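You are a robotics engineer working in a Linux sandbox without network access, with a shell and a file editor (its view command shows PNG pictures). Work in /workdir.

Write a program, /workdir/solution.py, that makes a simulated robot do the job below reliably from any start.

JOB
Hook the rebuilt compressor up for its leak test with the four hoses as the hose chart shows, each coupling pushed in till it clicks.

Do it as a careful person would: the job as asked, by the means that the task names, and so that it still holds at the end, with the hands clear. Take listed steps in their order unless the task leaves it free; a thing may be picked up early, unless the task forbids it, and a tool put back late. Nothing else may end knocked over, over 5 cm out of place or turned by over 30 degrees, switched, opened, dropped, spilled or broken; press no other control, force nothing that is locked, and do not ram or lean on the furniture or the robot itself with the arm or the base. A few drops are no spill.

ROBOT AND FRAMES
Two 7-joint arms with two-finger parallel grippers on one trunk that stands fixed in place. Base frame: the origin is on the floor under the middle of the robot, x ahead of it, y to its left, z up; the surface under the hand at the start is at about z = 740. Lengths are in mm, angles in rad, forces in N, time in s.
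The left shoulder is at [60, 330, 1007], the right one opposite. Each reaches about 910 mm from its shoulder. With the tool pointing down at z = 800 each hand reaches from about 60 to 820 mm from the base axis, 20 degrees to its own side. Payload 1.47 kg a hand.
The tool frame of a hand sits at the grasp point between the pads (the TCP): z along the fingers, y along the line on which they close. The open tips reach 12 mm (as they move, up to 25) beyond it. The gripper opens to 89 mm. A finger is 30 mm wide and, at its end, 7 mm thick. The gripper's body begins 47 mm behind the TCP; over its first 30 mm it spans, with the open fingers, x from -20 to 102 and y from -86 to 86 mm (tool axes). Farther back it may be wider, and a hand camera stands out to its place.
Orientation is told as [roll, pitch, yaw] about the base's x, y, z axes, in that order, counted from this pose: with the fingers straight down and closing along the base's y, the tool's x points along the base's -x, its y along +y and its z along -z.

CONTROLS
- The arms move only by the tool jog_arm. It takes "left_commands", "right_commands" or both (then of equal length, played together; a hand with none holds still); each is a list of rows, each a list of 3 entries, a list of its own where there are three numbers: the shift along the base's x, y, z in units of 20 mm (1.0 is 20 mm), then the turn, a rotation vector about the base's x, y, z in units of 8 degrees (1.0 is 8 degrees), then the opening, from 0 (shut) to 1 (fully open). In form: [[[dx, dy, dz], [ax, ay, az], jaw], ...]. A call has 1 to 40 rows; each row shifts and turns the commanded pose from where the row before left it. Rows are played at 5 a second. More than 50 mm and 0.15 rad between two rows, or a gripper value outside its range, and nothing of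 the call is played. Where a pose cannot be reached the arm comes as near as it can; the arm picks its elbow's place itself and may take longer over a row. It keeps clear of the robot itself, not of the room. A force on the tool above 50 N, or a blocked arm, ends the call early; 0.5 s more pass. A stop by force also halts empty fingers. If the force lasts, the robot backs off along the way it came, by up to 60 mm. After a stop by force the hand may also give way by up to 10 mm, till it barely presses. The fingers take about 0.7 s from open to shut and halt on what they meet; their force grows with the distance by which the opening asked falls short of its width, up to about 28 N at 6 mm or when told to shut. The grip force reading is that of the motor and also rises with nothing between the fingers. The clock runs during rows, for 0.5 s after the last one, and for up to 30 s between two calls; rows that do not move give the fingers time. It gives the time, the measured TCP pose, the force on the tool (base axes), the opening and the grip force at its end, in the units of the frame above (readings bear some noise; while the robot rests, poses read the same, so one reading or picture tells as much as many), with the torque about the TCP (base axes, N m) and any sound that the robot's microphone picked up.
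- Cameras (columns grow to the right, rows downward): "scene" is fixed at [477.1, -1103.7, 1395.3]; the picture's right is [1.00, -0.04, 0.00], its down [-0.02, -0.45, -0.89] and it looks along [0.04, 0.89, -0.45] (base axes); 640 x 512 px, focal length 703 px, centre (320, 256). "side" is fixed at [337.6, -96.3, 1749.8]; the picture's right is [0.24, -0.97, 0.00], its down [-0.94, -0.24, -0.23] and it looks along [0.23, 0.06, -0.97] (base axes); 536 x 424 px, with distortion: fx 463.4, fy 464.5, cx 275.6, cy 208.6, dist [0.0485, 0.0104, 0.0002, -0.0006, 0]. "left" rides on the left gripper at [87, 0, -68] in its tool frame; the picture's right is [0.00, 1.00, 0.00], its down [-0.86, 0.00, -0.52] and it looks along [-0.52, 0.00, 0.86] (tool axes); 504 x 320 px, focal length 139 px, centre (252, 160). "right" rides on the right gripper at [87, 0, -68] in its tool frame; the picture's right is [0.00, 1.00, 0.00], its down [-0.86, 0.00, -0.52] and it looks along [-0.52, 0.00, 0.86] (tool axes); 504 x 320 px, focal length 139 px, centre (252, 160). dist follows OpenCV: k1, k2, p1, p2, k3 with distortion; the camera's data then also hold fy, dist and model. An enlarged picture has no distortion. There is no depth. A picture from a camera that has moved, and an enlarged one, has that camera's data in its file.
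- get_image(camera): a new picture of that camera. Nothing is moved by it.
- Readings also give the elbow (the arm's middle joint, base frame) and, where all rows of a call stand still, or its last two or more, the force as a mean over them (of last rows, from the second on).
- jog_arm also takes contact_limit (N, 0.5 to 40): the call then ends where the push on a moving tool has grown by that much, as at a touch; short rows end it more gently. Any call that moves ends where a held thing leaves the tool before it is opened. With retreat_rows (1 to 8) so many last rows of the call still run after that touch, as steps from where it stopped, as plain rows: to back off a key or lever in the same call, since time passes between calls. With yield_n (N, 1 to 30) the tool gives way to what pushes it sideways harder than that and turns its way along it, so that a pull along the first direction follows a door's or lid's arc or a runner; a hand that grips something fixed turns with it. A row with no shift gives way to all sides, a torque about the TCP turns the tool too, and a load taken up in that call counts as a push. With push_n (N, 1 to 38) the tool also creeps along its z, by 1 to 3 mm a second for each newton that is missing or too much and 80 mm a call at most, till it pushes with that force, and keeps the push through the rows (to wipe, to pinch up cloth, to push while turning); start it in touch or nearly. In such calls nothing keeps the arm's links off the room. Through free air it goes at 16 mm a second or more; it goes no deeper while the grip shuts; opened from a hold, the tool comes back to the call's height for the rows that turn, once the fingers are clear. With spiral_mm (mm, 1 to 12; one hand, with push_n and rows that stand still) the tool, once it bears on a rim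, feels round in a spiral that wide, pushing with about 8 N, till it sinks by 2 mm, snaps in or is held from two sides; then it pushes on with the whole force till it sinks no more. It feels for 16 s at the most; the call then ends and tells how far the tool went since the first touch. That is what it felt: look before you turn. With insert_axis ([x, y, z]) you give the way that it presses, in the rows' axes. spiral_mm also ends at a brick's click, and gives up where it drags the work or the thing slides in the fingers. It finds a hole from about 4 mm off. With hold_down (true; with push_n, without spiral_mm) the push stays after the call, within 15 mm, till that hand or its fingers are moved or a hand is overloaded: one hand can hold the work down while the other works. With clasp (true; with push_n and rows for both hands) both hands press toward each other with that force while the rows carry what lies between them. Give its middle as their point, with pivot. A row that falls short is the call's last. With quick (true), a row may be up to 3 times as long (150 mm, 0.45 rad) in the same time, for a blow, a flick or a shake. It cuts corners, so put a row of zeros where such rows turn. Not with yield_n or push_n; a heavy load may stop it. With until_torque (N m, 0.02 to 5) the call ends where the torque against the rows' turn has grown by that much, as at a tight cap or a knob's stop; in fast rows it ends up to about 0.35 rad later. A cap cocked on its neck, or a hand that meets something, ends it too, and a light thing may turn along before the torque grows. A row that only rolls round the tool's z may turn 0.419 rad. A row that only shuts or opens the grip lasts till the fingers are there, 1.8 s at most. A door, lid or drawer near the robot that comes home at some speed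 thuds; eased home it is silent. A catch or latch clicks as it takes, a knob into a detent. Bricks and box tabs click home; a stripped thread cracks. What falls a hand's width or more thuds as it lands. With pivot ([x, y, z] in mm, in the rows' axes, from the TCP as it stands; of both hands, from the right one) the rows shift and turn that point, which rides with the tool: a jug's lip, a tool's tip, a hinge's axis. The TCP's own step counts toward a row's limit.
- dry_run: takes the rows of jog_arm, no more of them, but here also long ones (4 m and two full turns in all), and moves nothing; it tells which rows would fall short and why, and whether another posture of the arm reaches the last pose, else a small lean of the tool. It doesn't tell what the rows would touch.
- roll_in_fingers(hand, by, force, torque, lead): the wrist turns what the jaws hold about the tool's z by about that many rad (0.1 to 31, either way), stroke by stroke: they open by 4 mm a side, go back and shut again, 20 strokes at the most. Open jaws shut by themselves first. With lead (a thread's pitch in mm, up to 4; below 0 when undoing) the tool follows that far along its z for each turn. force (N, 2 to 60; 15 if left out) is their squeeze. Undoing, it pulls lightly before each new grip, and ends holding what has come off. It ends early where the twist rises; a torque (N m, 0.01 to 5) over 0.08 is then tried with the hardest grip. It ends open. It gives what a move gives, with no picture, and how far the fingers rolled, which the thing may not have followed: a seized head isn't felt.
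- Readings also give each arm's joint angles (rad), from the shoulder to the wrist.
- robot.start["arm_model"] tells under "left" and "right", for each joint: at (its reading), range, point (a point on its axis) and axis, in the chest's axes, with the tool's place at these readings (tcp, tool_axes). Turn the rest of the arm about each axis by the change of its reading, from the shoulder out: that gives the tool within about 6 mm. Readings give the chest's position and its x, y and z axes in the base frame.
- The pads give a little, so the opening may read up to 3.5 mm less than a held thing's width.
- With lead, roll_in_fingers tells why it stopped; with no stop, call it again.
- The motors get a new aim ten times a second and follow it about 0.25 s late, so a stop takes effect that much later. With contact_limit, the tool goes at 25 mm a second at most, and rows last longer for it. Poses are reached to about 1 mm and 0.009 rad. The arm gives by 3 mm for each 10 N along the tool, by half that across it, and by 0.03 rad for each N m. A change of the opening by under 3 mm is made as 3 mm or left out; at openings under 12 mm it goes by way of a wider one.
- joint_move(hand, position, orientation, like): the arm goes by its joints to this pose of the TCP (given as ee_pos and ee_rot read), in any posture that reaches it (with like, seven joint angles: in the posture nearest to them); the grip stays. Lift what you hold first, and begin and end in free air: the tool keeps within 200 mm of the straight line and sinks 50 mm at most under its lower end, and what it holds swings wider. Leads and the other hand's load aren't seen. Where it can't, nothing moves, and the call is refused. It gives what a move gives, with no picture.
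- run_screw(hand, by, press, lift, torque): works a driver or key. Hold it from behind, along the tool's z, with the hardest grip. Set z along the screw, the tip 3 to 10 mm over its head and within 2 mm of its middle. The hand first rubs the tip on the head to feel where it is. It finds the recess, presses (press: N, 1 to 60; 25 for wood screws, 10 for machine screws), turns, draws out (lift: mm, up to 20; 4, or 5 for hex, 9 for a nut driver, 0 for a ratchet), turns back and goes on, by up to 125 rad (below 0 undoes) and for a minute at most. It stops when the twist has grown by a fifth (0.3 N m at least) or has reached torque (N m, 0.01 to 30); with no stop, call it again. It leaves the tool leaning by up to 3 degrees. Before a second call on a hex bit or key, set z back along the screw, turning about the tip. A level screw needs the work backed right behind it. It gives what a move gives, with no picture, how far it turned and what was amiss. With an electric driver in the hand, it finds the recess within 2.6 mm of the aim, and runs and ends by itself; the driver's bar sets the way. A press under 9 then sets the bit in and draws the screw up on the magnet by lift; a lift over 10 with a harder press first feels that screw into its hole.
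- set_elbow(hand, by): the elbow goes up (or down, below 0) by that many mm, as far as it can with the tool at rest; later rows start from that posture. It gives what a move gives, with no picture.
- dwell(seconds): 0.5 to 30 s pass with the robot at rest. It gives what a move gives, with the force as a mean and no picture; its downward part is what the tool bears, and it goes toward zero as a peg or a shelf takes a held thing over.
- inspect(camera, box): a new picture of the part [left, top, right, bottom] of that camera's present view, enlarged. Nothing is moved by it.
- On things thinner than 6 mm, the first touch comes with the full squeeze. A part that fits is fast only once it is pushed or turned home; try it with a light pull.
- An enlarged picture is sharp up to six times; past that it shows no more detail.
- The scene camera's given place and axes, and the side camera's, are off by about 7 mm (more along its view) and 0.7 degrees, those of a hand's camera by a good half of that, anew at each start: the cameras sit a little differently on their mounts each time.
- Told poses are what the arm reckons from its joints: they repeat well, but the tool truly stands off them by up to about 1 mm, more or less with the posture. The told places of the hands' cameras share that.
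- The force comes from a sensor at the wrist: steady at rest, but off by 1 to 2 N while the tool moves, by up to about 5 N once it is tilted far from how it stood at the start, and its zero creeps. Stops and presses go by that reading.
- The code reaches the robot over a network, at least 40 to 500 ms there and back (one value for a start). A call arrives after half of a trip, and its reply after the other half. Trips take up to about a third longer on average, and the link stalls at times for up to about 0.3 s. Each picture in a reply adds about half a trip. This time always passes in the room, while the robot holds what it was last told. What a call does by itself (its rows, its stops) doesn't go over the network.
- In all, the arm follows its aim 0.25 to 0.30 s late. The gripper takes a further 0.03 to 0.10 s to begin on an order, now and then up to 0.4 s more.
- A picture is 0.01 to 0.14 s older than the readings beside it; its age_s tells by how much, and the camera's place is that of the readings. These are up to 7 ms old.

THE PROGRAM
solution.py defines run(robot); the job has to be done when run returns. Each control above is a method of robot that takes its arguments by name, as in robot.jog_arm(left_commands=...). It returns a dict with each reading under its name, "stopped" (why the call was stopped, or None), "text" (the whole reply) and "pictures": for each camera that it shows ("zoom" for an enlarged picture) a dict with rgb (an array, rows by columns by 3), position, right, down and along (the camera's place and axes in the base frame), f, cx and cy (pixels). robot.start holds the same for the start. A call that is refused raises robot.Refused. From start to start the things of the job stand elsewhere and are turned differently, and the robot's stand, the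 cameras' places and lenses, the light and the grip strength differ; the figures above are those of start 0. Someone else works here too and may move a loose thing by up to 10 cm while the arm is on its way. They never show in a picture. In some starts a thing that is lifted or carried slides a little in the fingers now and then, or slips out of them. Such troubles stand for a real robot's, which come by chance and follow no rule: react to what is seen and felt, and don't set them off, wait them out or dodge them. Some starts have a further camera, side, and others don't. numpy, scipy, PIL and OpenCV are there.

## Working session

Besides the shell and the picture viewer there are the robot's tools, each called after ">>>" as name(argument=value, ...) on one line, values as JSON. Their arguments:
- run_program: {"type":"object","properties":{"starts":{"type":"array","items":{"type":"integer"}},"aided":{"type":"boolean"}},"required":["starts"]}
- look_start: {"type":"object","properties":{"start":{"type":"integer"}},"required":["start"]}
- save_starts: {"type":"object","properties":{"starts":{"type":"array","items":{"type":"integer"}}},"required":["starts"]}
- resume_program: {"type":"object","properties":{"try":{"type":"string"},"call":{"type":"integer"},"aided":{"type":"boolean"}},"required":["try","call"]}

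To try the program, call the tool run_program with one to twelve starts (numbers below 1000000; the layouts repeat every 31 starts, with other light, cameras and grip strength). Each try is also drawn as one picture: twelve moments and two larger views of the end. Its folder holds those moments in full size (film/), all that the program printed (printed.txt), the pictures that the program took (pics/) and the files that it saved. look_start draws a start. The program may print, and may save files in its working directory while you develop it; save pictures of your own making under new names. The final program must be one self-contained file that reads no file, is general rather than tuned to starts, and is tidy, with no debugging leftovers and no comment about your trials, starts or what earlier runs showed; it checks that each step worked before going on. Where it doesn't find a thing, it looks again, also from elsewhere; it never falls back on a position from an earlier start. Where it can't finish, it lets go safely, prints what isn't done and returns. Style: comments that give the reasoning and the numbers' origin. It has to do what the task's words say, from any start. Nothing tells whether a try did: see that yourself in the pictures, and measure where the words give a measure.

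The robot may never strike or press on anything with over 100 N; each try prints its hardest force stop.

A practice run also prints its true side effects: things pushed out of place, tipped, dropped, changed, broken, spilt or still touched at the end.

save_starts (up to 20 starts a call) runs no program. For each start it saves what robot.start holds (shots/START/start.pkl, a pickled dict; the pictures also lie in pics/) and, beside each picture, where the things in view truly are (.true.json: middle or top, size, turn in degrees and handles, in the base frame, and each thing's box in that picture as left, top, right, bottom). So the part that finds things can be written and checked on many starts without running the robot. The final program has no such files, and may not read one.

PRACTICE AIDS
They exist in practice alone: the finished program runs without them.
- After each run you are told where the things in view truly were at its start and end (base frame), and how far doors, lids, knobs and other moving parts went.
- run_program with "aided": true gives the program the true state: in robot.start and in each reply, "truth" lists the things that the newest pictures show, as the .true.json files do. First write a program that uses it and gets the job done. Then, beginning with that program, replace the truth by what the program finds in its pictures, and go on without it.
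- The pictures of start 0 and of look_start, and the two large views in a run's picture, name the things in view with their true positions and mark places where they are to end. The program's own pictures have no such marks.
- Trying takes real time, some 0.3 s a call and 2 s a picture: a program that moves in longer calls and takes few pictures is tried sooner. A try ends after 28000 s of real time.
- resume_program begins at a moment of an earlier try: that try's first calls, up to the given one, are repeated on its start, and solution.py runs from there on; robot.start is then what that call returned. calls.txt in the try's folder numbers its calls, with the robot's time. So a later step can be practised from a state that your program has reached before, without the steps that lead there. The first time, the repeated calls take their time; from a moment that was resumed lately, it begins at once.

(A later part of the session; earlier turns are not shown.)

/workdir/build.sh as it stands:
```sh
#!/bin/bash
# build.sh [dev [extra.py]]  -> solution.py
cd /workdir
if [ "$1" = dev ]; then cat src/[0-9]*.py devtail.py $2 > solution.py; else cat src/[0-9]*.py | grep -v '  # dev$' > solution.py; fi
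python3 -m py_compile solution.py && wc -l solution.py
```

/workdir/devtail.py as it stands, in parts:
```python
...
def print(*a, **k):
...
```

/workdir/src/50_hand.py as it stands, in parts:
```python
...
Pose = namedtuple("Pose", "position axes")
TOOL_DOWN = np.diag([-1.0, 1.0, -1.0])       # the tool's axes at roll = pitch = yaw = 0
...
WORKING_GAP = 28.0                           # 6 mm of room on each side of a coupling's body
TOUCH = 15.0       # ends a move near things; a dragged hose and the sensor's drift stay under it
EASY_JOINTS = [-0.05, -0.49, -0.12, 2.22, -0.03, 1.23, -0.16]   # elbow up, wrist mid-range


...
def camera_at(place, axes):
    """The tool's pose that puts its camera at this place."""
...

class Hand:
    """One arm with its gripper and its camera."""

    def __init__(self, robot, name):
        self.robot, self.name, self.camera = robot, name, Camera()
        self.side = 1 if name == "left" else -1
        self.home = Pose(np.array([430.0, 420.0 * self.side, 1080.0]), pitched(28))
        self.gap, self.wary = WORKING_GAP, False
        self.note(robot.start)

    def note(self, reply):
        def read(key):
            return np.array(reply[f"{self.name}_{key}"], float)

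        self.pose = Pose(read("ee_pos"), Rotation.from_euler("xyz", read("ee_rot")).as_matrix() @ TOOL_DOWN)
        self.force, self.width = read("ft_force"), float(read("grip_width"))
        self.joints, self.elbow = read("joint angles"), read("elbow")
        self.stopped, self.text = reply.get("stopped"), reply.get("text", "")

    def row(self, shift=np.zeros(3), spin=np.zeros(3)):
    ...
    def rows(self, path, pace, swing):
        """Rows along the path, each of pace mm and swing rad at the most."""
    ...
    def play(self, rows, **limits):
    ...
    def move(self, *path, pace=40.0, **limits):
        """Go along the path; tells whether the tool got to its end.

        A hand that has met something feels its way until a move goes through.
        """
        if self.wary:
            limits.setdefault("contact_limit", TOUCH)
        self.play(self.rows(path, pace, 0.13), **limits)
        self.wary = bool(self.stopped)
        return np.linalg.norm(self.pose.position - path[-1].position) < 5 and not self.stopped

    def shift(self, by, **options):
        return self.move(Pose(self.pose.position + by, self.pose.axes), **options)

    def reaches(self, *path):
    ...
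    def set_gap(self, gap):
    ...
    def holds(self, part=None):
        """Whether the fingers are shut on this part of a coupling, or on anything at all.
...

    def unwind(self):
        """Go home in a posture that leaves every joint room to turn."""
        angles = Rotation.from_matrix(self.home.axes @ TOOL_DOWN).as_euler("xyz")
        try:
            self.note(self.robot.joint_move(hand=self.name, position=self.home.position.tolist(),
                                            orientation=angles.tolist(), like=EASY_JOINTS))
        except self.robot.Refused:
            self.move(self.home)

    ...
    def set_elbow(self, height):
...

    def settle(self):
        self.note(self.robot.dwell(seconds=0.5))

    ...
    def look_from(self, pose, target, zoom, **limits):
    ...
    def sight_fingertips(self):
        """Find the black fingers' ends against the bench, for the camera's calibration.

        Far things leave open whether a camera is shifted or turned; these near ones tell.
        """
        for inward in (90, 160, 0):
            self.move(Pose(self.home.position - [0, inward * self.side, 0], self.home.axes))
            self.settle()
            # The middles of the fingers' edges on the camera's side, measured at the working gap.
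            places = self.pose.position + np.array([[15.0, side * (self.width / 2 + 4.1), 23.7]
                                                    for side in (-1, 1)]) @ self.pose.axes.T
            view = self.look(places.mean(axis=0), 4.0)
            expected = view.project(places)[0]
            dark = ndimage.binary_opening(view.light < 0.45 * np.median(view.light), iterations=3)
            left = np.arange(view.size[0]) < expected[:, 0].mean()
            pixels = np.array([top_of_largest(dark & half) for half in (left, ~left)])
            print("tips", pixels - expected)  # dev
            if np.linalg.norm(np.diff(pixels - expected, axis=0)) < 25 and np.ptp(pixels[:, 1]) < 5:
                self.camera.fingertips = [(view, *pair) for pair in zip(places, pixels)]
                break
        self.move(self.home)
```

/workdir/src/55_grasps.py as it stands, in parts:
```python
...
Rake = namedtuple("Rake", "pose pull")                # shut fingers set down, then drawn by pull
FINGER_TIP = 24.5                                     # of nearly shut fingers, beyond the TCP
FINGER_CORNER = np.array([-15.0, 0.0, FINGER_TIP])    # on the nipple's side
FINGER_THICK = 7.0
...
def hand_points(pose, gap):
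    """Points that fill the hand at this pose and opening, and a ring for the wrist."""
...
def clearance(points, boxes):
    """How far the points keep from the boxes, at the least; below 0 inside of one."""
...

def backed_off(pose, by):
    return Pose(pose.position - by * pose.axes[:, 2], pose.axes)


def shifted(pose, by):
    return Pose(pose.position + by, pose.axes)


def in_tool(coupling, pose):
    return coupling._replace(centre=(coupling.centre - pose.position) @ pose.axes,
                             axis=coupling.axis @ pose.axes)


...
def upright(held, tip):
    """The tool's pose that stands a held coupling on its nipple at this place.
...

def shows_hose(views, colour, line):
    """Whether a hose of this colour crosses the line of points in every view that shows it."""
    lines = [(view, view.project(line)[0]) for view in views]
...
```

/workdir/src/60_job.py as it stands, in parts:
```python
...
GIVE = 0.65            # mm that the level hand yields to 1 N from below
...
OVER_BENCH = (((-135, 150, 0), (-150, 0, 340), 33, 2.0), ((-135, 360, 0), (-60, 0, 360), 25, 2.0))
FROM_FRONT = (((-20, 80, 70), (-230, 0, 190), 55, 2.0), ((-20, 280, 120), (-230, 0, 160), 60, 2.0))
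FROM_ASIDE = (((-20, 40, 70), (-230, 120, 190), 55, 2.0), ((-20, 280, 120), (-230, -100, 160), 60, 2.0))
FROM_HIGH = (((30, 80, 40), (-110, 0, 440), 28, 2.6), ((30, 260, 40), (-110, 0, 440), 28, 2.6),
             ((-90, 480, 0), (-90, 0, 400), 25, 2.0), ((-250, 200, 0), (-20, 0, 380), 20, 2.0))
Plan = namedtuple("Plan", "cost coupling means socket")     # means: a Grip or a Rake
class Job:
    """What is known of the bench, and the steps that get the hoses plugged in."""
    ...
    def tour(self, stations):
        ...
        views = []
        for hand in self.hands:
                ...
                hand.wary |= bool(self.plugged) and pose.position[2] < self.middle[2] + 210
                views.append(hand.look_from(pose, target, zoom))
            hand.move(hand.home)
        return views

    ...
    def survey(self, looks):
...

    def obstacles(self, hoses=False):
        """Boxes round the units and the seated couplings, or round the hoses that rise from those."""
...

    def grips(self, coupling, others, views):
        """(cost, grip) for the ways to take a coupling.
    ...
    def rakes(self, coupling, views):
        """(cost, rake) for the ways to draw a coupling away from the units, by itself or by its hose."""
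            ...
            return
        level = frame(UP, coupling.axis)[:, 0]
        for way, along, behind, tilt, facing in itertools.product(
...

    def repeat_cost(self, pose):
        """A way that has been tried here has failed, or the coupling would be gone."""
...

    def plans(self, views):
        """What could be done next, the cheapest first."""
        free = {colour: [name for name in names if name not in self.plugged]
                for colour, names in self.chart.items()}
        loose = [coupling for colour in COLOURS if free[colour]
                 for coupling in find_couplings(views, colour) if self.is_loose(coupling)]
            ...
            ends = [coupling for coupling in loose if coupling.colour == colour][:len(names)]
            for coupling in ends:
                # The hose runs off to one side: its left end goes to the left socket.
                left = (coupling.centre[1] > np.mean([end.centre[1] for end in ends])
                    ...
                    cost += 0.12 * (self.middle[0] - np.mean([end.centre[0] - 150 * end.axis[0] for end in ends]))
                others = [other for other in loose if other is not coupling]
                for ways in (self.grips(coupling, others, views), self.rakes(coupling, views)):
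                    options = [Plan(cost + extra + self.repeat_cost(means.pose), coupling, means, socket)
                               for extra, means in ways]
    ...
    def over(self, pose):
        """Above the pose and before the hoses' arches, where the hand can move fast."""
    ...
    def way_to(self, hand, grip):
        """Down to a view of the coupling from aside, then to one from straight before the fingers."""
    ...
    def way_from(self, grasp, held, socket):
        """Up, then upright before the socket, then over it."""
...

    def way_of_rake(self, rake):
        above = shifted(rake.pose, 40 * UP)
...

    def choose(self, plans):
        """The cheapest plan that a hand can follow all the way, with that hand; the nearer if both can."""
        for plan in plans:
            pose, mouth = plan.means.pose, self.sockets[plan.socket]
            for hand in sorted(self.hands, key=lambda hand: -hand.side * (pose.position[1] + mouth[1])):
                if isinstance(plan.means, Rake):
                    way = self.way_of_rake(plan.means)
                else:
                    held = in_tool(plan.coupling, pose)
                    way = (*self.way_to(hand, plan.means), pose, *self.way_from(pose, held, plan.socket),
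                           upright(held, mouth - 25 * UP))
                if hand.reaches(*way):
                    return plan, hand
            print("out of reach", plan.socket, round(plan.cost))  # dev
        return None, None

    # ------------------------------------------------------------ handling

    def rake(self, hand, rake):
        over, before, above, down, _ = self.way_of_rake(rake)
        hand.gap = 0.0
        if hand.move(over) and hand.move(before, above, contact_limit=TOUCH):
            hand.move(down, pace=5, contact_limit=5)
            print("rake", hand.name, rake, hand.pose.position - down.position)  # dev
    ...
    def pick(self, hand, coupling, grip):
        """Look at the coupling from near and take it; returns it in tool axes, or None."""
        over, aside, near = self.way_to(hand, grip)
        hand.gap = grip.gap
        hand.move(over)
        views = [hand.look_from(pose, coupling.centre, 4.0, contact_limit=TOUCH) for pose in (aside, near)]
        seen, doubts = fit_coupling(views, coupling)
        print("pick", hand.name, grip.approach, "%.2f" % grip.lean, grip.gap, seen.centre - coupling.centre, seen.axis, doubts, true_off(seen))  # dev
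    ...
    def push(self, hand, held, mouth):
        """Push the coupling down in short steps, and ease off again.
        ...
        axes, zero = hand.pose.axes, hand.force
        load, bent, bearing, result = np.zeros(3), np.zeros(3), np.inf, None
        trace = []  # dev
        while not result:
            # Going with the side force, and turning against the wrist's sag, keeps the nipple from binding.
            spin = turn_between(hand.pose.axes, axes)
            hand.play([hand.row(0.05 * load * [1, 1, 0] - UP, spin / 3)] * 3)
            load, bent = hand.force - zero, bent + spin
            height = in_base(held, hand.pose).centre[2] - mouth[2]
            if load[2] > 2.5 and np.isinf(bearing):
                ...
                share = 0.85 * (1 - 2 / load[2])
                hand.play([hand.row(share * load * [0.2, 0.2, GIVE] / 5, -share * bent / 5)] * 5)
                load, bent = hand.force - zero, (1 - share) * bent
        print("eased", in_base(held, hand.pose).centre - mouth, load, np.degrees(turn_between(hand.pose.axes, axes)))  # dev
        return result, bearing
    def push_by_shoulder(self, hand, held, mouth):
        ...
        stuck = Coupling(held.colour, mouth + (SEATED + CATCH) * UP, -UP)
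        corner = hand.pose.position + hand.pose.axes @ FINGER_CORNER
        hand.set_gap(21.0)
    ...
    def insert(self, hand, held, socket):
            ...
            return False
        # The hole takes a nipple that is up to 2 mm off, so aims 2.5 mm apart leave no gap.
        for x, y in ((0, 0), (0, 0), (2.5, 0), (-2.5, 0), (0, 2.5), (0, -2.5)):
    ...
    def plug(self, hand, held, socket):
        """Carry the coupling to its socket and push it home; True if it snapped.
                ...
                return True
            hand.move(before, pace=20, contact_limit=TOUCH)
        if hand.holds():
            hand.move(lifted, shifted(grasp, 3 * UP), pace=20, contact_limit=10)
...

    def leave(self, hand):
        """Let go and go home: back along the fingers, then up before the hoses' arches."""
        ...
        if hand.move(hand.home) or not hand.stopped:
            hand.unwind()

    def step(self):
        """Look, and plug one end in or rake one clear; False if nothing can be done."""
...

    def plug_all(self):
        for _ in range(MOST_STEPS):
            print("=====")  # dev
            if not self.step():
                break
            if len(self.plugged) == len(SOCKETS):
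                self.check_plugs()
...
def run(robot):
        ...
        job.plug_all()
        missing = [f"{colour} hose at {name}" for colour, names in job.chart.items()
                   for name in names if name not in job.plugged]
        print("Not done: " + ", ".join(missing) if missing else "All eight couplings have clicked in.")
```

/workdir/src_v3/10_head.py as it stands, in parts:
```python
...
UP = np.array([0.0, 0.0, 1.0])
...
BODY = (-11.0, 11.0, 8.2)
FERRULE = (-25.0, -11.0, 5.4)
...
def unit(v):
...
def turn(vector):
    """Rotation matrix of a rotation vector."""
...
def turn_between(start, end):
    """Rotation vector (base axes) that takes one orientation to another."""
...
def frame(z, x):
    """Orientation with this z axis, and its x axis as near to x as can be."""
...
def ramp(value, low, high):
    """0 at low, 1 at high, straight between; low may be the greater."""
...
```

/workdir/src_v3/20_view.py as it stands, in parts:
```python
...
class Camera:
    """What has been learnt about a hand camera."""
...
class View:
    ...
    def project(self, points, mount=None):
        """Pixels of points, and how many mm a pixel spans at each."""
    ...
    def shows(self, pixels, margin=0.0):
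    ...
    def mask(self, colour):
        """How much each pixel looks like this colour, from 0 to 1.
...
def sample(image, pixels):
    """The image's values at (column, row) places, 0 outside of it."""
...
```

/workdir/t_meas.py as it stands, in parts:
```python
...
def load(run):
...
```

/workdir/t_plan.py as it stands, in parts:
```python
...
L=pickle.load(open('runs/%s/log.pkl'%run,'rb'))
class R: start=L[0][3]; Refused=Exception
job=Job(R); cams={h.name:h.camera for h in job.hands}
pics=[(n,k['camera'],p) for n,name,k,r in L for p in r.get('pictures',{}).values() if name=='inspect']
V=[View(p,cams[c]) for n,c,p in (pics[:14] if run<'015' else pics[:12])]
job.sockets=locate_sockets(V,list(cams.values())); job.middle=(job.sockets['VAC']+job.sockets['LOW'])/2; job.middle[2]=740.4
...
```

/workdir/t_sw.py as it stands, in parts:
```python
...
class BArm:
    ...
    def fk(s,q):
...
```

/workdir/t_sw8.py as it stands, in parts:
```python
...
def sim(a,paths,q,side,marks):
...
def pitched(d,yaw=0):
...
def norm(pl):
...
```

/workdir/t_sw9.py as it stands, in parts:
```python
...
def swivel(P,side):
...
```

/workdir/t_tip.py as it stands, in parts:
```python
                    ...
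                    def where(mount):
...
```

```bash
cd /workdir && grep -n "PLAN\|!!\|shoulder" runs/017_start18/trace.txt | cut -c1-130 | tail -22; N=$(python3 -c "
import pickle;print(len(pickle.load(open('runs/017_start18/log.pkl','rb'))))"); python3 calls.py 017_start18 $((N-42)) $N | cut -c1-150 | tail -22; python3 tile.py 3 $(ls runs/017_start18/film/*.png | tail -3)
```

```text
198:[526]    !! jog_arm ['stopped in row 11 (left hand): the force on the tool changed by as much as was asked; the commanded pose
201:[550]    !! jog_arm ["stopped in row 1 (left hand): the arm was blocked (arm near the robot's body); the commanded pose is now
202:[554]    !! jog_arm ["stopped in row 4 (right hand): the arm was blocked (arm near the robot's body); the commanded pose is no
208:[558] PLAN right red HIGH Grip 9
215:[586] shoulder width 10.4 [2.2 4.4 0.1]
224:[621] PLAN right yellow VAC Grip 54
226:[629]    !! jog_arm ['stopped in row 3 (right hand): the force on the tool changed by as much as was asked; the commanded pose
227:[630]    !! jog_arm ['stopped in row 2 (right hand): the force on the tool changed by as much as was asked; the commanded pose
228:[631]    !! jog_arm ['stopped in row 2 (right hand): the force on the tool changed by as much as was asked; the commanded pose
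229:[632]    !! jog_arm ['stopped in row 2 (right hand): the force on the tool changed by as much as was asked; the commanded pose
231:[640]    !! jog_arm ['stopped in row 2 (right hand): the force on the tool changed by as much as was asked; the commanded pose
232:[643]    !! jog_arm ['stopped in row 1 (right hand): the force on the tool changed by as much as was asked; the commanded pose
233:[646]    !! jog_arm ['stopped in row 1 (right hand): the force on the tool changed by as much as was asked; the commanded pose
235:[650]    !! jog_arm ["stopped in row 4 (left hand): the arm was blocked (arm near the robot's body); the commanded pose is now
236:[654]    !! jog_arm ['stopped in row 2 (right hand): the force on the tool changed by as much as was asked; the commanded pose
237:[657]    !! jog_arm ['stopped in row 1 (right hand): the force on the tool changed by as much as was asked; the commanded pose
238:[660]    !! jog_arm ['stopped in row 1 (right hand): the force on the tool changed by as much as was asked; the commanded pose
240:[674]    !! jog_arm ['stopped in row 1 (right hand): the force on the tool changed by as much as was asked; the commanded pose
241:[677]    !! jog_arm ['stopped in row 1 (right hand): the force on the tool changed by as much as was asked; the commanded pose
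242:[680]    !! jog_arm ['stopped in row 1 (right hand): the force on the tool changed by as much as was asked; the commanded pose
243:[683]    !! jog_arm ['stopped in row 1 (right hand): the force on the tool changed by as much as was asked; the commanded pose
244:[686]    !! jog_arm ['stopped in row 1 (right hand): the force on the tool changed by as much as was asked; the commanded pose
646 jog_arm t=1293 rows 12 by [-152. -387.  189.] gap 28 r [572. -42. 890.] rot [   5.   -9. -133.] F [ 2.  5. -4.] w 28 15.0 stopped in row 1 (right 
647 jog_arm t=1310 rows 10 by [   0. -339. -192.] gap 28 l [430.  82. 888.] rot [  -0.   55. -180.] F [ 0.  0. -1.] w 28 15.0 
650 jog_arm t=1317 rows 6 by [ 10. 199.  21.] gap 28 l [435. 192. 899.] rot [   0.   58. -180.] F [ 0.  1. -1.] w 28 15.0 stopped in row 4 (left hand)
653 jog_arm t=1331 rows 8 by [ -5. 228. 181.] gap 28 l [ 430.  420. 1079.] rot [  0.  28. 180.] F [-0.  0. -1.] w 28 15.0 
654 jog_arm t=1332 rows 11 by [-142.  -38.   -1.] gap 28 r [560. -38. 884.] rot [   7.   -7. -135.] F [ 4.  5. -3.] w 28 15.0 stopped in row 2 (right 
657 jog_arm t=1335 rows 11 by [-120. -242.   25.] gap 28 r [552. -42. 879.] rot [   9.   -8. -136.] F [ 4.  5. -4.] w 28 15.0 stopped in row 1 (right 
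660 jog_arm t=1338 rows 12 by [-122. -378.  200.] gap 28 r [548. -46. 878.] rot [   9.  -10. -136.] F [ 4.  5. -4.] w 28 15.0 stopped in row 1 (right 
661 jog_arm t=1342 rows 10 by [ 119. -340.   38.] gap 28 l [ 544.   95. 1114.] rot [ -0.  28. 180.] F [-0.  0. -1.] w 28  
664 jog_arm t=1345 rows 5 by [  5. 165.   3.] gap 28 l [ 550.  260. 1119.] rot [   0.   28. -180.] F [-0.  0. -1.] w 28  
667 jog_arm t=1348 rows 7 by [-105.  220.  -78.] gap 28 l [ 444.  481. 1040.] rot [  0.  25. 180.] F [ 0. -0. -1.] w 28  
670 jog_arm t=1352 rows 8 by [ -98. -280.  -15.] gap 28 l [ 346.  200. 1024.] rot [  -0.   20. -180.] F [ 0.  0. -1.] w 28  
673 jog_arm t=1356 rows 7 by [ 84. 219.  56.] gap 28 l [ 430.  419. 1079.] rot [ -0.  28. 180.] F [-0.  0. -1.] w 28  
674 jog_arm t=1358 rows 8 by [  2. -33. 239.] gap 28 r [546. -44. 884.] rot [  10.  -12. -137.] F [ 4.  5. -3.] w 28 15.0 stopped in row 1 (right hand
677 jog_arm t=1360 rows 8 by [   4. -216.  233.] gap 28 r [544. -47. 886.] rot [  10.  -13. -138.] F [ 5.  5. -4.] w 28 15.0 stopped in row 1 (right h
680 jog_arm t=1363 rows 12 by [ -99. -433.  153.] gap 28 r [540. -52. 886.] rot [  10.  -15. -138.] F [ 6.  6. -5.] w 28 15.0 stopped in row 1 (right 
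683 jog_arm t=1366 rows 8 by [-194. -147.  138.] gap 28 r [532. -52. 887.] rot [  10.  -17. -139.] F [ 6.  7. -5.] w 28 15.0 stopped in row 1 (right h
686 jog_arm t=1369 rows 11 by [-102. -368.  193.] gap 28 r [528. -55. 887.] rot [  11.  -19. -139.] F [ 6.  7. -5.] w 28 15.0 stopped in row 1 (right 
```

View /workdir/view/t.png

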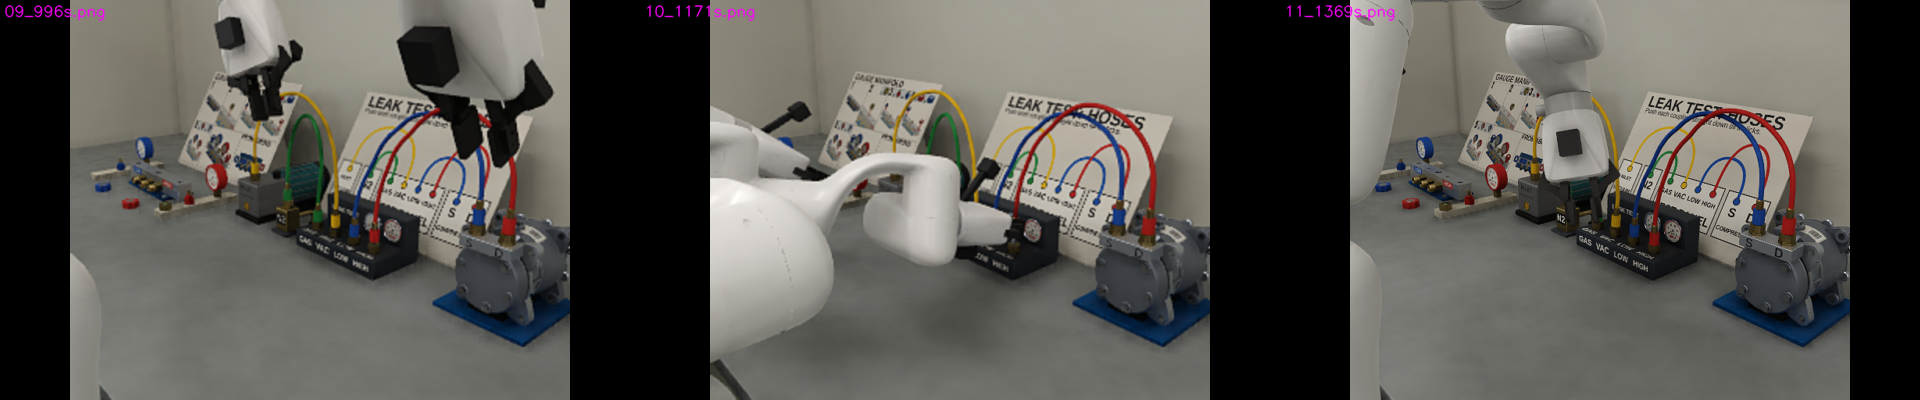

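```bash
cd /workdir && cp -r src src_v4
python3 - <<'E'
import re
p='src/50_hand.py'; s=open(p).read()
s=s.replace('''EASY_JOINTS = [-0.05, -0.49, -0.12, 2.22, -0.03, 1.23, -0.16]   # elbow up, wrist mid-range
''','''
# With the elbow swung this far out from straight up, the wrist turns the tool from down
# to level without passing through its straight pose, and ends above the tool's axis.
ELBOW_OUT = np.radians(70)
''')
s=s.replace('''class Hand:
    """One arm with its gripper and its camera."""

    def __init__(self, robot, name):
        self.robot, self.name, self.camera = robot, name, Camera()
        self.side = 1 if name == "left" else -1
''','''class Linkage:
    """An arm's joints as the robot describes them, in the base frame."""

    def __init__(self, start, name, side):
        model, chest = start["arm_model"][name], np.array(start["chest axes"])
        self.side, self.at, self.ranges = side, np.array(model["at"]), np.array(model["range"])
        self.points, self.axes = start["chest position"] + model["point"] @ chest, model["axis"] @ chest
        self.tool = Pose(start["chest position"] + model["tcp"] @ chest, (model["tool_axes"] @ chest).T)

    def follow(self, joints):
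        """The tool's pose, and the places of shoulder, elbow and wrist, at these joint angles."""
        axes, shift, places = np.eye(3), np.zeros(3), []
        for point, axis, angle in zip(self.points, self.axes, joints - self.at):
            places.append(axes @ point + shift)
            axes = axes @ turn(angle * unit(axis))
            shift = places[-1] - axes @ point
        return Pose(axes @ self.tool.position + shift, axes @ self.tool.axes), places[1::2]

    def posture(self, pose):
        """Joint angles that reach a pose with the elbow out, or as nearly out as they can."""
        def misfit(joints):
            tool, (shoulder, elbow, wrist) = self.follow(joints)
            up, right, _ = (elbow - shoulder) @ frame(wrist - shoulder, UP)
            return [*(tool.position - pose.position) / 300, *turn_between(pose.axes, tool.axes),
                    0.1 * (np.arctan2(-self.side * right, up) - ELBOW_OUT)]

        # From the posture at home, with the last joint turned as the tool is.
        yaw = self.side * np.arctan2(pose.axes[1, 0], pose.axes[0, 0])
        guess = np.clip([0.9, -0.6, -1.0, 2.2, -0.9, 1.4, (yaw + 0.3 + np.pi) % (2 * np.pi) - np.pi], -3, 3)
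        return least_squares(misfit, guess, bounds=0.97 * self.ranges.T, xtol=1e-4).x

    def spans(self, pose):
        """False if the tool's root lies further from the shoulder than the arm is long."""
        return np.linalg.norm(backed_off(pose, 247).position - self.points[1]) < 725


class Hand:
    """One arm with its gripper and its camera."""

    def __init__(self, robot, name):
        self.robot, self.name, self.camera = robot, name, Camera()
        self.side = 1 if name == "left" else -1
        self.linkage = Linkage(robot.start, name, self.side)
''')
s=s.replace('''        self.gap, self.wary = WORKING_GAP, False
''','''        self.gap, self.wary = WORKING_GAP, False
        self.trail = []            # where each move has begun, since the arm last took up its posture
''')
s=s.replace('''        self.joints, self.elbow = read("joint angles"), read("elbow")
''','''        self.joints = read("joint angles")
        self.elbow = read("elbow")  # dev
''')
s=s.replace('''        self.play(self.rows(path, pace, 0.13), **limits)
''','''        self.trail.append(self.pose)
        self.play(self.rows(path, pace, 0.13), **limits)
''')
a=s.index('    def unwind(self):'); b=s.index('    def settle(self):')
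s=s[:a]+'''    def go(self, pose):
        """Go through free air by the joints, into the posture with the elbow out; True if there."""
        angles = Rotation.from_matrix(pose.axes @ TOOL_DOWN).as_euler("xyz")
        try:
            self.note(self.robot.joint_move(hand=self.name, position=pose.position.tolist(),
                                            orientation=angles.tolist(), like=self.linkage.posture(pose).tolist()))
        except self.robot.Refused:
            return False
        self.trail = []
        print("go", self.name, self.joints - self.linkage.posture(pose), self.elbow)  # dev
        return not self.stopped

    def go_home(self):
        """Go home on a straight line, and take up the posture there."""
        self.gap = WORKING_GAP
        self.move(self.home)
        if not self.stopped and not self.go(self.home):
            # An elbow that has ended up at the trunk bars the way.
            self.note(self.robot.set_elbow(hand=self.name, by=200))
            self.go(self.home)

    def wrist_bottom(self):
        """The height of the wrist housing's underside while the fingers close level."""
        return self.linkage.follow(self.joints)[1][2][2] - 78

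'''+s[b:]
s=s.replace('''class Linkage:''','''def backed_off(pose, by):
    return Pose(pose.position - by * pose.axes[:, 2], pose.axes)


def shifted(pose, by):
    return Pose(pose.position + by, pose.axes)


class Linkage:''')
s=s.replace('''        return self.move(Pose(self.pose.position + by, self.pose.axes), **options)''','''        return self.move(shifted(self.pose, by), **options)''')
s=s.replace('''            self.move(Pose(self.home.position - [0, inward * self.side, 0], self.home.axes))''','''            self.move(shifted(self.home, [0, -inward * self.side, 0]))''')
open(p,'w').write(s)

p='src/55_grasps.py'; s=open(p).read()
a=s.index('def backed_off'); b=s.index('def in_tool')
s=s[:a]+s[b:]
a=s.index('def shows_hose')
s=s[:a]+'''def hose_spots(views, coupling, bench):
    """Places on a coupling's hose, ever further from it, where two views or more agree on it."""
    level = coupling.centre[:2, None] + np.arange(-200, 201, 5.0)
    grid = np.stack(np.meshgrid(*level, bench + np.arange(4, 120, 5.0)), -1)
    votes = np.zeros(grid.shape[:-1])
    for view in views:             # a view in which it is missing counts half: it may be hidden there
        pixels = view.project(grid)[0]
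        votes += np.where(sample(view.mask(coupling.colour), pixels) > 0.5, 1.0, -0.5 * view.shows(pixels))
    distance = np.linalg.norm(grid - coupling.centre, axis=-1)
    # Bridge the ferrule, and the gaps where other hoses cross.
    pieces, _ = ndimage.label(ndimage.binary_dilation((votes >= 2) | (distance < 30), iterations=2))
    joined = (votes >= 2) & (pieces == pieces.flat[distance.argmin()])
    for along in (45, 90, 140, 200):
        here = joined & (np.abs(distance - along) < 5)
        if here.any():             # the lowest of equals
            yield grid[here][np.argmax(votes[here] - 0.02 * grid[here][:, 2])]
'''
open(p,'w').write(s)

p='src/60_job.py'; s=open(p).read()
s=s.replace('''FROM_FRONT = (((-20, 80, 70), (-230, 0, 190), 55, 2.0), ((-20, 280, 120), (-230, 0, 160), 60, 2.0))
FROM_ASIDE = (((-20, 40, 70), (-230, 120, 190), 55, 2.0), ((-20, 280, 120), (-230, -100, 160), 60, 2.0))''',
'''FROM_FRONT = (((-20, 80, 70), (-185, 0, 190), 50, 2.0), ((-20, 280, 120), (-170, 0, 170), 53, 2.0))
FROM_ASIDE = (((-20, 40, 70), (-185, 120, 190), 50, 2.0), ((-20, 280, 120), (-170, -100, 170), 53, 2.0))''')
s=s.replace('''                views.append(hand.look_from(pose, target, zoom))
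            hand.move(hand.home)
''','''                views.append(hand.look_from(pose, target, zoom))
            hand.move(hand.home)
''')
a=s.index('        level = frame(UP, coupling.axis)[:, 0]'); b=s.index('    def repeat_cost')
s=s[:a]+'''        for spot in (coupling.centre, *hose_spots(views, coupling, bench)):
            along = np.linalg.norm(spot - coupling.centre)
            level = frame(UP, coupling.axis + coupling.centre - spot)[:, 0]
            pulls = [pull for pull in (np.cross(UP, level), np.cross(level, UP)) if pull[0] < 0.3]
            for pull, quarter, behind, tilt in itertools.product(pulls, range(4), (9, 17, 29), (0, 20, 35)):
                # The fingers slant away from the pull, which keeps the hand off the units.
                # Flat side on they fit into less room; edge on, the hand above them does.
                axes = frame(-UP - np.tan(np.radians(tilt)) * pull, turn(UP * quarter * np.pi / 2) @ level)
                half = 15.0 if quarter % 2 else FINGER_THICK
                tip = spot - (behind + half) * pull
                tip[2] = max(bench + 1.5 + half * np.sin(np.radians(tilt)), spot[2] - 8 - 0.1 * along)
                rake = Rake(Pose(tip - FINGER_TIP * axes[:, 2], axes), 110 * pull)
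                points = hand_points(rake.pose, 0.0)
                room = min(clearance(points + by, hard) for by in (0, 40 * UP, rake.pull / 2, rake.pull))
                if room > 2:
                    yield (40 + 0.05 * along + 0.3 * (29 - behind) + 0.1 * tilt + 0.4 * (half - FINGER_THICK)
                           + 10 * ramp(room, 12, 2)), rake

'''+s[b:]
s=s.replace('''        free = {colour: [name for name in names if name not in self.plugged]
                for colour, names in self.chart.items()}
''','''        free = self.free()
''')
s=s.replace('''    def obstacles(self''','''    def free(self):
        """The sockets that each hose has yet to be plugged into."""
        return {colour: [name for name in names if name not in self.plugged]
                for colour, names in self.chart.items()}

    def obstacles(self''')
a=s.index('    def choose(self'); b=s.index('    # ------------------------------------------------------------ handling')
s=s[:a]+'''    def choose(self, plans):
        """The cheapest plan that a hand can follow all the way, with that hand; the nearer if both can.

        That hand is left over the place, in the posture from which the way was tried out.
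        """
        for plan in plans:
            pose, mouth = plan.means.pose, self.sockets[plan.socket]
            for hand in sorted(self.hands, key=lambda hand: -hand.side * (pose.position[1] + mouth[1])):
                if isinstance(plan.means, Rake):
                    over, *way = self.way_of_rake(plan.means)
                else:
                    held = in_tool(plan.coupling, pose)
                    home = upright(held, mouth - 25 * UP)
                    over, *way = (*self.way_to(hand, plan.means), pose, *self.way_from(pose, held, plan.socket),
                                  home, *self.way_back(home, 110))
                if all(map(hand.linkage.spans, way)):
                    if hand.go(over) and hand.reaches(*way):
                        return plan, hand
                    print("out of reach", hand.name, plan.socket, round(plan.cost))  # dev
                    hand.go(hand.home)
        return None, None

'''+s[b:]
s=s.replace('''    def way_of_rake(self''','''    def way_back(self, pose, distance):
        """Back along the fingers, then up before the hoses' arches."""
        back = backed_off(pose, distance)
        return back, self.over(back)

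    def way_of_rake(self''')
s=s.replace('''        over, before, above, down, _ = self.way_of_rake(rake)
        hand.gap = 0.0
        if hand.move(over) and hand.move(before, above, contact_limit=TOUCH):''','''        _, before, above, down, _ = self.way_of_rake(rake)
        hand.set_gap(0.0)
        if hand.move(before, above, contact_limit=TOUCH):''')
s=s.replace('''        over, aside, near = self.way_to(hand, grip)
        hand.gap = grip.gap
        hand.move(over)
        views = [hand.look_from(pose, coupling.centre, 4.0, contact_limit=TOUCH) for pose in (aside, near)]
''','''        hand.gap, views = grip.gap, []
        for pose in self.way_to(hand, grip)[1:]:
            views.append(hand.look_from(pose, coupling.centre, 4.0, contact_limit=TOUCH))
            if hand.wary:
                return None
''')
s=s.replace('''        load, bent, bearing, result = np.zeros(3), np.zeros(3), np.inf, None
''','''        load, given, bent, bearing, result = np.zeros(3), np.zeros(3), np.zeros(3), np.inf, None
''')
s=s.replace('''            spin = turn_between(hand.pose.axes, axes)
            hand.play([hand.row(0.05 * load * [1, 1, 0] - UP, spin / 3)] * 3)
            load, bent = hand.force - zero, bent + spin
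''','''            aside, spin = 0.15 * load * [1, 1, 0], turn_between(hand.pose.axes, axes)
            hand.play([hand.row(aside / 3 - UP, spin / 3)] * 3)
            load, given, bent = hand.force - zero, given + aside, bent + spin
''')
s=s.replace('''                hand.play([hand.row(share * load * [0.2, 0.2, GIVE] / 5, -share * bent / 5)] * 5)
                load, bent = hand.force - zero, (1 - share) * bent
''','''                hand.play([hand.row(share * (GIVE * load[2] * UP - given) / 5, -share * bent / 5)] * 5)
                load, given, bent = hand.force - zero, (1 - share) * given, (1 - share) * bent
''')
a=s.index('        corner = hand.pose.position + hand.pose.axes @ FINGER_CORNER'); b=s.index('        # The hole takes a nipple')
s=s[:a]+'''        axes = upright(held, mouth).axes
        place = Pose(stuck.centre + (4 - BODY[0]) * UP - axes @ FINGER_CORNER, axes)
        for _ in range(2):
            hand.set_gap(22.0)
            # The arm springs back as it lets go, so a second move takes up what the first is off by.
            if hand.move(place, pace=5, contact_limit=10) or not hand.stopped:
                hand.move(place, pace=5, contact_limit=10)
            hand.set_gap(0.0)
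            print("shoulder width", hand.width, hand.force, hand.pose.position - place.position)  # dev
            if hand.holds(FERRULE) and self.push(hand, in_tool(stuck, hand.pose), mouth)[0] == "snapped":
                return True
        return False

    def insert(self, hand, held, socket):
        """Push a coupling that hovers over its socket home; True if it snapped."""
        # From here to the click the wrist comes down by 42 mm.
        if hand.wrist_bottom() < self.middle[2] + 42 + 10:
            print("wrist too low", hand.wrist_bottom())  # dev
            return False
'''+s[b:]
s=s.replace('''            hand.move(before, pace=20, contact_limit=TOUCH)
        if hand.holds():''','''            hand.move(shifted(hand.pose, 30 * UP), before, pace=20, contact_limit=2 * TOUCH)
        if hand.holds():''')
a=s.index('    def leave(self'); b=s.index('    def plug_all')
s=s[:a]+'''    def leave(self, hand, *ways):
        """Let go and go home, by these ways or else back along the fingers."""
        if hand.holds():
            hand.set_gap(32.0)
        # A hose that lies over the hand slips off further back.
        for way in [*ways, *(self.way_back(hand.pose, distance) for distance in (110, 190, 270))]:
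            hand.move(*way, pace=20, contact_limit=TOUCH)
            if not hand.stopped:
                break
        hand.go_home()

    def next_plan(self):
        """Look until there is something to do; returns it and the hand for it, or None twice."""
        views = []
        begun = {colour for colour, names in self.free().items() if len(names) == 1}
        for looks in (OVER_BENCH, FROM_FRONT, FROM_HIGH):
            views += self.survey(looks)
            plans = self.plans(views)
            # Search on for the free end of a hose that is half done, before another is laid over it.
            if begun <= {plan.coupling.colour for plan in plans} or looks is FROM_HIGH:
                plan, hand = self.choose(plans)
                if plan:
                    return plan, hand
        return None, None

    def carry_out(self, plan, hand):
        print("PLAN", hand.name, plan.coupling.colour, plan.socket, type(plan.means).__name__, round(plan.cost))  # dev
        self.tried.append(plan.means.pose)
        if isinstance(plan.means, Rake):
            self.rake(hand, plan.means)
            self.leave(hand)
            return
        held = self.pick(hand, plan.coupling, plan.means)
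        way_in = hand.trail[:3]
        if held and self.plug(hand, held, plan.socket):
            self.plugged.add(plan.socket)
            self.leave(hand)
        else:
            self.leave(hand, way_in[::-1])     # any other way may hook the camera on a hose

'''+s[b:]
s=s.replace('''            if not self.step():
                break
''','''            plan, hand = self.next_plan()
            if not plan:
                break
            self.carry_out(plan, hand)
''')
s=s.replace('''        hand.unwind()
        hand.sight_fingertips()''','''        hand.go_home()
        hand.sight_fingertips()''')
s=s.replace('''        missing = [f"{colour} hose at {name}" for colour, names in job.chart.items()
                   for name in names if name not in job.plugged]''','''        missing = [f"{colour} hose at {name}" for colour, names in job.free().items() for name in names]''')
open(p,'w').write(s)
E
cat lib.py; grep -n "unwind\|lift_wrist\|shows_hose" src/*.py; for f in runs/01[67]_start*/trace.txt; do grep -E "PLAN|!!| pick " $f | grep -A1 '!!' | grep -B1 ' pick ' | cut -c1-120 | sed "s|^|${f:5:11} |"; done | head -20
```

```text
import glob
exec(''.join(open(f).read() for f in sorted(glob.glob('/workdir/src/[0-9]*.py'))))
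import pickle,time
np.set_printoptions(suppress=True,precision=2,linewidth=170)
true_off=true_held=lambda *a:''
```

```bash
cd /workdir && sed -i 's/^        hand.go_home()\n        hand.sight/XX/' src/60_job.py && python3 - <<'E'
p='/workdir/src/60_job.py'; s=open(p).read()
s=s.replace('''        hand.go_home()
        hand.sight_fingertips()''','''        hand.go(hand.home)
        hand.sight_fingertips()''')
open(p,'w').write(s)
E
cat > t_link.py <<'E'
from lib import *
import t_sw8 as S, t_sw9
st=pickle.load(open('shots/0/start.pkl','rb'))
class R: start=st; Refused=Exception
job=Job(R); H={h.name:h for h in job.hands}
t=time.time(); out=[]
QH={n:h.linkage.posture(h.home) for n,h in H.items()}; print(QH,[h.linkage.follow(QH[n])[1][1] for n,h in H.items()])
for pl in S.PL:
    h=H[pl['h']]; over=Pose(*pl['path'][1]); q=h.linkage.posture(over); tool,P=h.linkage.follow(q)
    sw=t_sw9.swivel(S.A[pl['h']].fk(q[None])[2],h.side)[0]
    pts=np.array([hand_points(h.linkage.follow(QH[h.name]+f*(q-QH[h.name]))[0],28)[:-16] for f in np.linspace(0,1,9)])
    low=pts[...,2]<1090
    out.append([np.linalg.norm(tool.position-over.position),sw,pts[low][:,0].max(),pts[-1][low[-1]][:,0].max(),pts[...,2].min(),np.abs(q-QH[h.name]).max()])
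print((time.time()-t)/len(out),'err sw maxx endx minz dq'); print(np.percentile(out,[0,5,50,95,100],axis=0))
# tours
for mid in([675,0,740.],[725,100,740.],[675,-50,740.]):
  mid=np.array(mid)
  for n,h in H.items():
    side=h.side; outer=mid+([0,270,90] if side>0 else [0,-280,150]); panel=mid+[0,20,52]
    T={'sock':[camera_at(a+b,c) for a,b,c in [(outer,[-30,40*side,270],pitched(25)),(outer,[-170,0,230],pitched(45)),(outer,[-60,-90*side,250],pitched(25)),(panel,[-30,0,270],pitched(25)),(panel,[-60,-60*side,250],pitched(10,-70*side)),(panel,[-180,30*side,230],pitched(50))]]}
    for name in('OVER_BENCH','FROM_FRONT','FROM_ASIDE','FROM_HIGH'): T[name]=[camera_at(mid+np.multiply(t,[1,side,1])+o,pitched(p)) for t,o,p,z in globals()[name]]
    s=''
    for name,poses in T.items():
        W=[(p.position[None],p.axes[None]) for p in [h.home,*poses,h.home]]
        M=S.sim(S.A[n],W,QH[n][None],side,{len(W)-1:'e'}); s+=' %s low %d q4 %.1f e %.2f sw %d|'%(name[-5:],M['low'][0],M['q4'][0],M['err'][0],t_sw9.swivel(M['Pe'],side)[0])
    print(n[0],s)
E
python3 t_link.py; sed -i "s/class R: start=L\[0\]\[3\]/class R: start=pickle.load(open('shots\/0\/start.pkl','rb'))/; s/(pics\[:14\] if run<'015' else pics\[:12\])/[p for p in pics if p[2]['f']>300 and p[2]['f']<310][:12]/" t_plan.py; python3 t_plan.py 017_start20 417 430 INLET,N2,GAS,VAC,LOW,HIGH,S
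```

```text
{'left': array([ 0.91, -1.15, -0.75,  2.42, -0.89,  1.26,  0.46]), 'right': array([ 0.91, -1.15, -0.75,  2.43, -0.89,  1.26,  0.46])} [array([ -66.2 ,  551.68, 1160.61]), array([ -66.49, -551.2 , 1160.5 ])]
0.027895950423884514 err sw maxx endx minz dq
[[   0.    -25.84  454.75  330.55  935.24    0.38]
 [   0.     69.97  454.75  381.58  981.22    0.54]
 [   0.     70.    517.24  507.65 1018.67    1.24]
 [   0.     70.04  577.47  563.58 1023.24    2.55]
 [   5.51   70.05  604.08  587.58 1025.44    2.64]]
l  sock low 1174 q4 2.8 e 0.01 sw -5| BENCH low 1159 q4 2.8 e 0.00 sw 66| FRONT low 1161 q4 2.8 e 0.01 sw 52| ASIDE low 1159 q4 2.8 e 0.00 sw 66| _HIGH low 1171 q4 2.6 e 0.00 sw 66|
r  sock low 1177 q4 2.8 e 0.01 sw -5| BENCH low 1159 q4 2.8 e 0.00 sw 66| FRONT low 1161 q4 2.8 e 0.01 sw 52| ASIDE low 1163 q4 2.7 e 0.03 sw -4| _HIGH low 1171 q4 2.6 e 0.00 sw 65|
l  sock low 1154 q4 2.6 e 0.00 sw 72| BENCH low 1159 q4 2.8 e 0.00 sw 66| FRONT low 1161 q4 2.7 e 0.04 sw -2| ASIDE low 1159 q4 2.7 e 0.00 sw 62| _HIGH low 1175 q4 2.6 e 0.00 sw 61|
r  sock low 1125 q4 2.7 e 0.00 sw -5| BENCH low 1163 q4 2.6 e 0.00 sw 64| FRONT low 1164 q4 2.7 e 0.00 sw 62| ASIDE low 1165 q4 2.7 e 0.01 sw 52| _HIGH low 1163 q4 2.5 e 0.00 sw 68|
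l  sock low 1174 q4 2.8 e 0.00 sw -5| BENCH low 1161 q4 2.7 e 0.00 sw 66| FRONT low 1162 q4 2.8 e 0.00 sw 57| ASIDE low 1160 q4 2.8 e 0.00 sw 67| _HIGH low 1165 q4 2.6 e 0.00 sw 68|
r  sock low 1177 q4 2.8 e 0.00 sw -5| BENCH low 1155 q4 2.9 e 0.00 sw 67| FRONT low 1160 q4 2.8 e 0.08 sw 49| ASIDE low 1162 q4 2.7 e 0.01 sw 0| _HIGH low 1165 q4 2.7 e 0.00 sw 63|
loose [('red', [629.0, -323.0, 749.0], [-0.3, -1.0, 0.0])]
   red D 0 []
   red D 0 [62, 62]
4 views 1.336294412612915
62 red D Rake [ 638.11 -326.03  770.57] [ 0.55 -0.17 -0.82] [ 0.78 -0.25  0.57] (array([-104.78,   33.47,    0.  ]),)
62 red D Rake [ 638.11 -326.03  770.57] [ 0.55 -0.17 -0.82] [-0.78  0.25 -0.57] (array([-104.78,   33.47,    0.  ]),)
```

```bash
cd /workdir && python3 - <<'E'
p='/workdir/src/60_job.py'; s=open(p).read()
s=s.replace('''                views.append(hand.look_from(pose, target, zoom))
            hand.move(hand.home)
''','''                views.append(hand.look_from(pose, target, zoom))
            hand.go_home()
''')
s=s.replace('''            hand.move(hand.home)
            print(self.chart)''','''            hand.go_home()
            print(self.chart)''')
open(p,'w').write(s)
E
cat >> t_plan.py <<'E'
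for c in {id(p.coupling):p.coupling for p in P}.values(): print(c.colour,[s.round().tolist() for s in hose_spots(views,c,740.4)])
print(job.sockets['S'])
E
python3 t_plan.py 017_start20 417 430 INLET,N2,GAS,VAC,LOW,HIGH,S | tail -2;  python3 t_plan.py 017_start20 417 470 INLET,N2,GAS,VAC,LOW,HIGH,S | tail -9; python3 t_plan.py 017_start20 320 335 INLET,N2,GAS,VAC,LOW,S | tail -16|cut -c1-150; python3 - <<'E'
import pickle,numpy as np
L=pickle.load(open('/workdir/runs/017_start20/log.pkl','rb'))
E
```

```text
red [[644.0, -283.0, 744.0], [659.0, -243.0, 744.0]]
[ 675.54 -225.03  890.98]
loose [('red', [629.0, -323.0, 749.0], [-0.3, -1.0, 0.0])]
   red D 0 []
   red D 0 [62, 62]
16 views 10.386089324951172
62 red D Rake [ 638.05 -326.09  770.57] [ 0.55 -0.17 -0.82] [ 0.78 -0.24  0.57] (array([-105.06,   32.6 ,    0.  ]),)
62 red D Rake [ 638.05 -326.09  770.57] [ 0.55 -0.17 -0.82] [-0.78  0.24 -0.57] (array([-105.06,   32.6 ,    0.  ]),)
red [[644.0, -283.0, 744.0], [659.0, -243.0, 749.0], [689.0, -203.0, 764.0], [719.0, -168.0, 829.0]]
[ 675.54 -225.03  890.98]
   red D 91 []
   red D 91 [138, 138, 139]
   red HIGH 55 [103, 110]
   red HIGH 55 []
4 views 2.9974684715270996
103 red HIGH Grip [631.26 281.38 768.73] [-0.02  0.29 -0.96] [ 0.05 -0.95 -0.29] (array([-0.  ,  0.04, -1.  ]), np.float64(0.2617993877991494), 22.0)
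110 red HIGH Grip [631.26 281.38 768.73] [-0.02  0.29 -0.96] [ 0.05 -0.95 -0.29] (array([-0.  ,  0.04, -1.  ]), np.float64(0.2617993877991494), 28.0)
138 red D Rake [ 642.01 -136.87  767.32] [ 0.34 -0.02 -0.94] [-0.06 -1.   -0.  ] (array([-109.81,    6.51,    0.  ]),)
138 red D Rake [ 642.01 -136.87  767.32] [ 0.34 -0.02 -0.94] [0.06 1.   0.  ] (array([-109.81,    6.51,    0.  ]),)
139 red D Rake [ 636.35 -136.53  765.98] [ 0.57 -0.03 -0.82] [-0.06 -1.    0.  ] (array([-109.81,    6.51,    0.  ]),)
139 red D Rake [ 636.35 -136.53  765.98] [ 0.57 -0.03 -0.82] [0.06 1.   0.  ] (array([-109.81,    6.51,    0.  ]),)
140 red D Rake [651.89 -88.28 767.32] [ 0.34 -0.04 -0.94] [-0.11 -0.99  0.  ] (array([-109.33,   12.14,    0.  ]),)
141 red D Rake [ 630.03 -136.16  767.32] [ 0.34 -0.02 -0.94] [-0.06 -1.   -0.  ] (array([-109.81,    6.51,    0.  ]),)
red [[636.0, 249.0, 744.0], [636.0, 204.0, 744.0], [636.0, 154.0, 744.0], [631.0, 94.0, 744.0]]
red [[614.0, -180.0, 744.0], [614.0, -135.0, 744.0], [624.0, -85.0, 744.0], [629.0, -25.0, 744.0]]
[ 675.54 -225.03  890.98]
```

```bash
cd /workdir && python3 - <<'E'
p='/workdir/src/60_job.py'; s=open(p).read()
s=s.replace('''            for coupling in ends:
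                # The hose runs''','''            grips = [list(self.grips(end, [other for other in loose if other is not end], views)) for end in ends]
            for coupling, own in zip(ends, grips):
                # The hose runs''')
s=s.replace('''                others = [other for other in loose if other is not coupling]
                for ways in (self.grips(coupling, others, views), self.rakes(coupling, views)):
''','''                # An end that lies too near a unit is best raked out while its hose still lies flat.
                for ways, more in ((own, 100 * (not all(grips))), (self.rakes(coupling, views), 0)):
''')
s=s.replace('''Plan(cost + extra + self.repeat_cost(means.pose), coupling, means, socket)''','''Plan(cost + more + extra + self.repeat_cost(means.pose), coupling, means, socket)''')
open(p,'w').write(s)
E
python3 t_plan.py 017_start20 320 335 INLET,N2,GAS,VAC,LOW,S | head -8|cut -c1-150; ./build.sh dev
```

```text
loose [('red', [609.0, -220.0, 749.0], [-0.1, -1.0, 0.0]), ('red', [631.0, 294.0, 749.0], [-0.1, 1.0, 0.0])]
   red D 91 []
   red D 91 [138, 138, 139]
   red HIGH 55 [203, 210]
   red HIGH 55 []
4 views 3.1470224857330322
138 red D Rake [ 642.01 -136.87  767.32] [ 0.34 -0.02 -0.94] [-0.06 -1.   -0.  ] (array([-109.81,    6.51,    0.  ]),)
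138 red D Rake [ 642.01 -136.87  767.32] [ 0.34 -0.02 -0.94] [0.06 1.   0.  ] (array([-109.81,    6.51,    0.  ]),)
1385 solution.py
```

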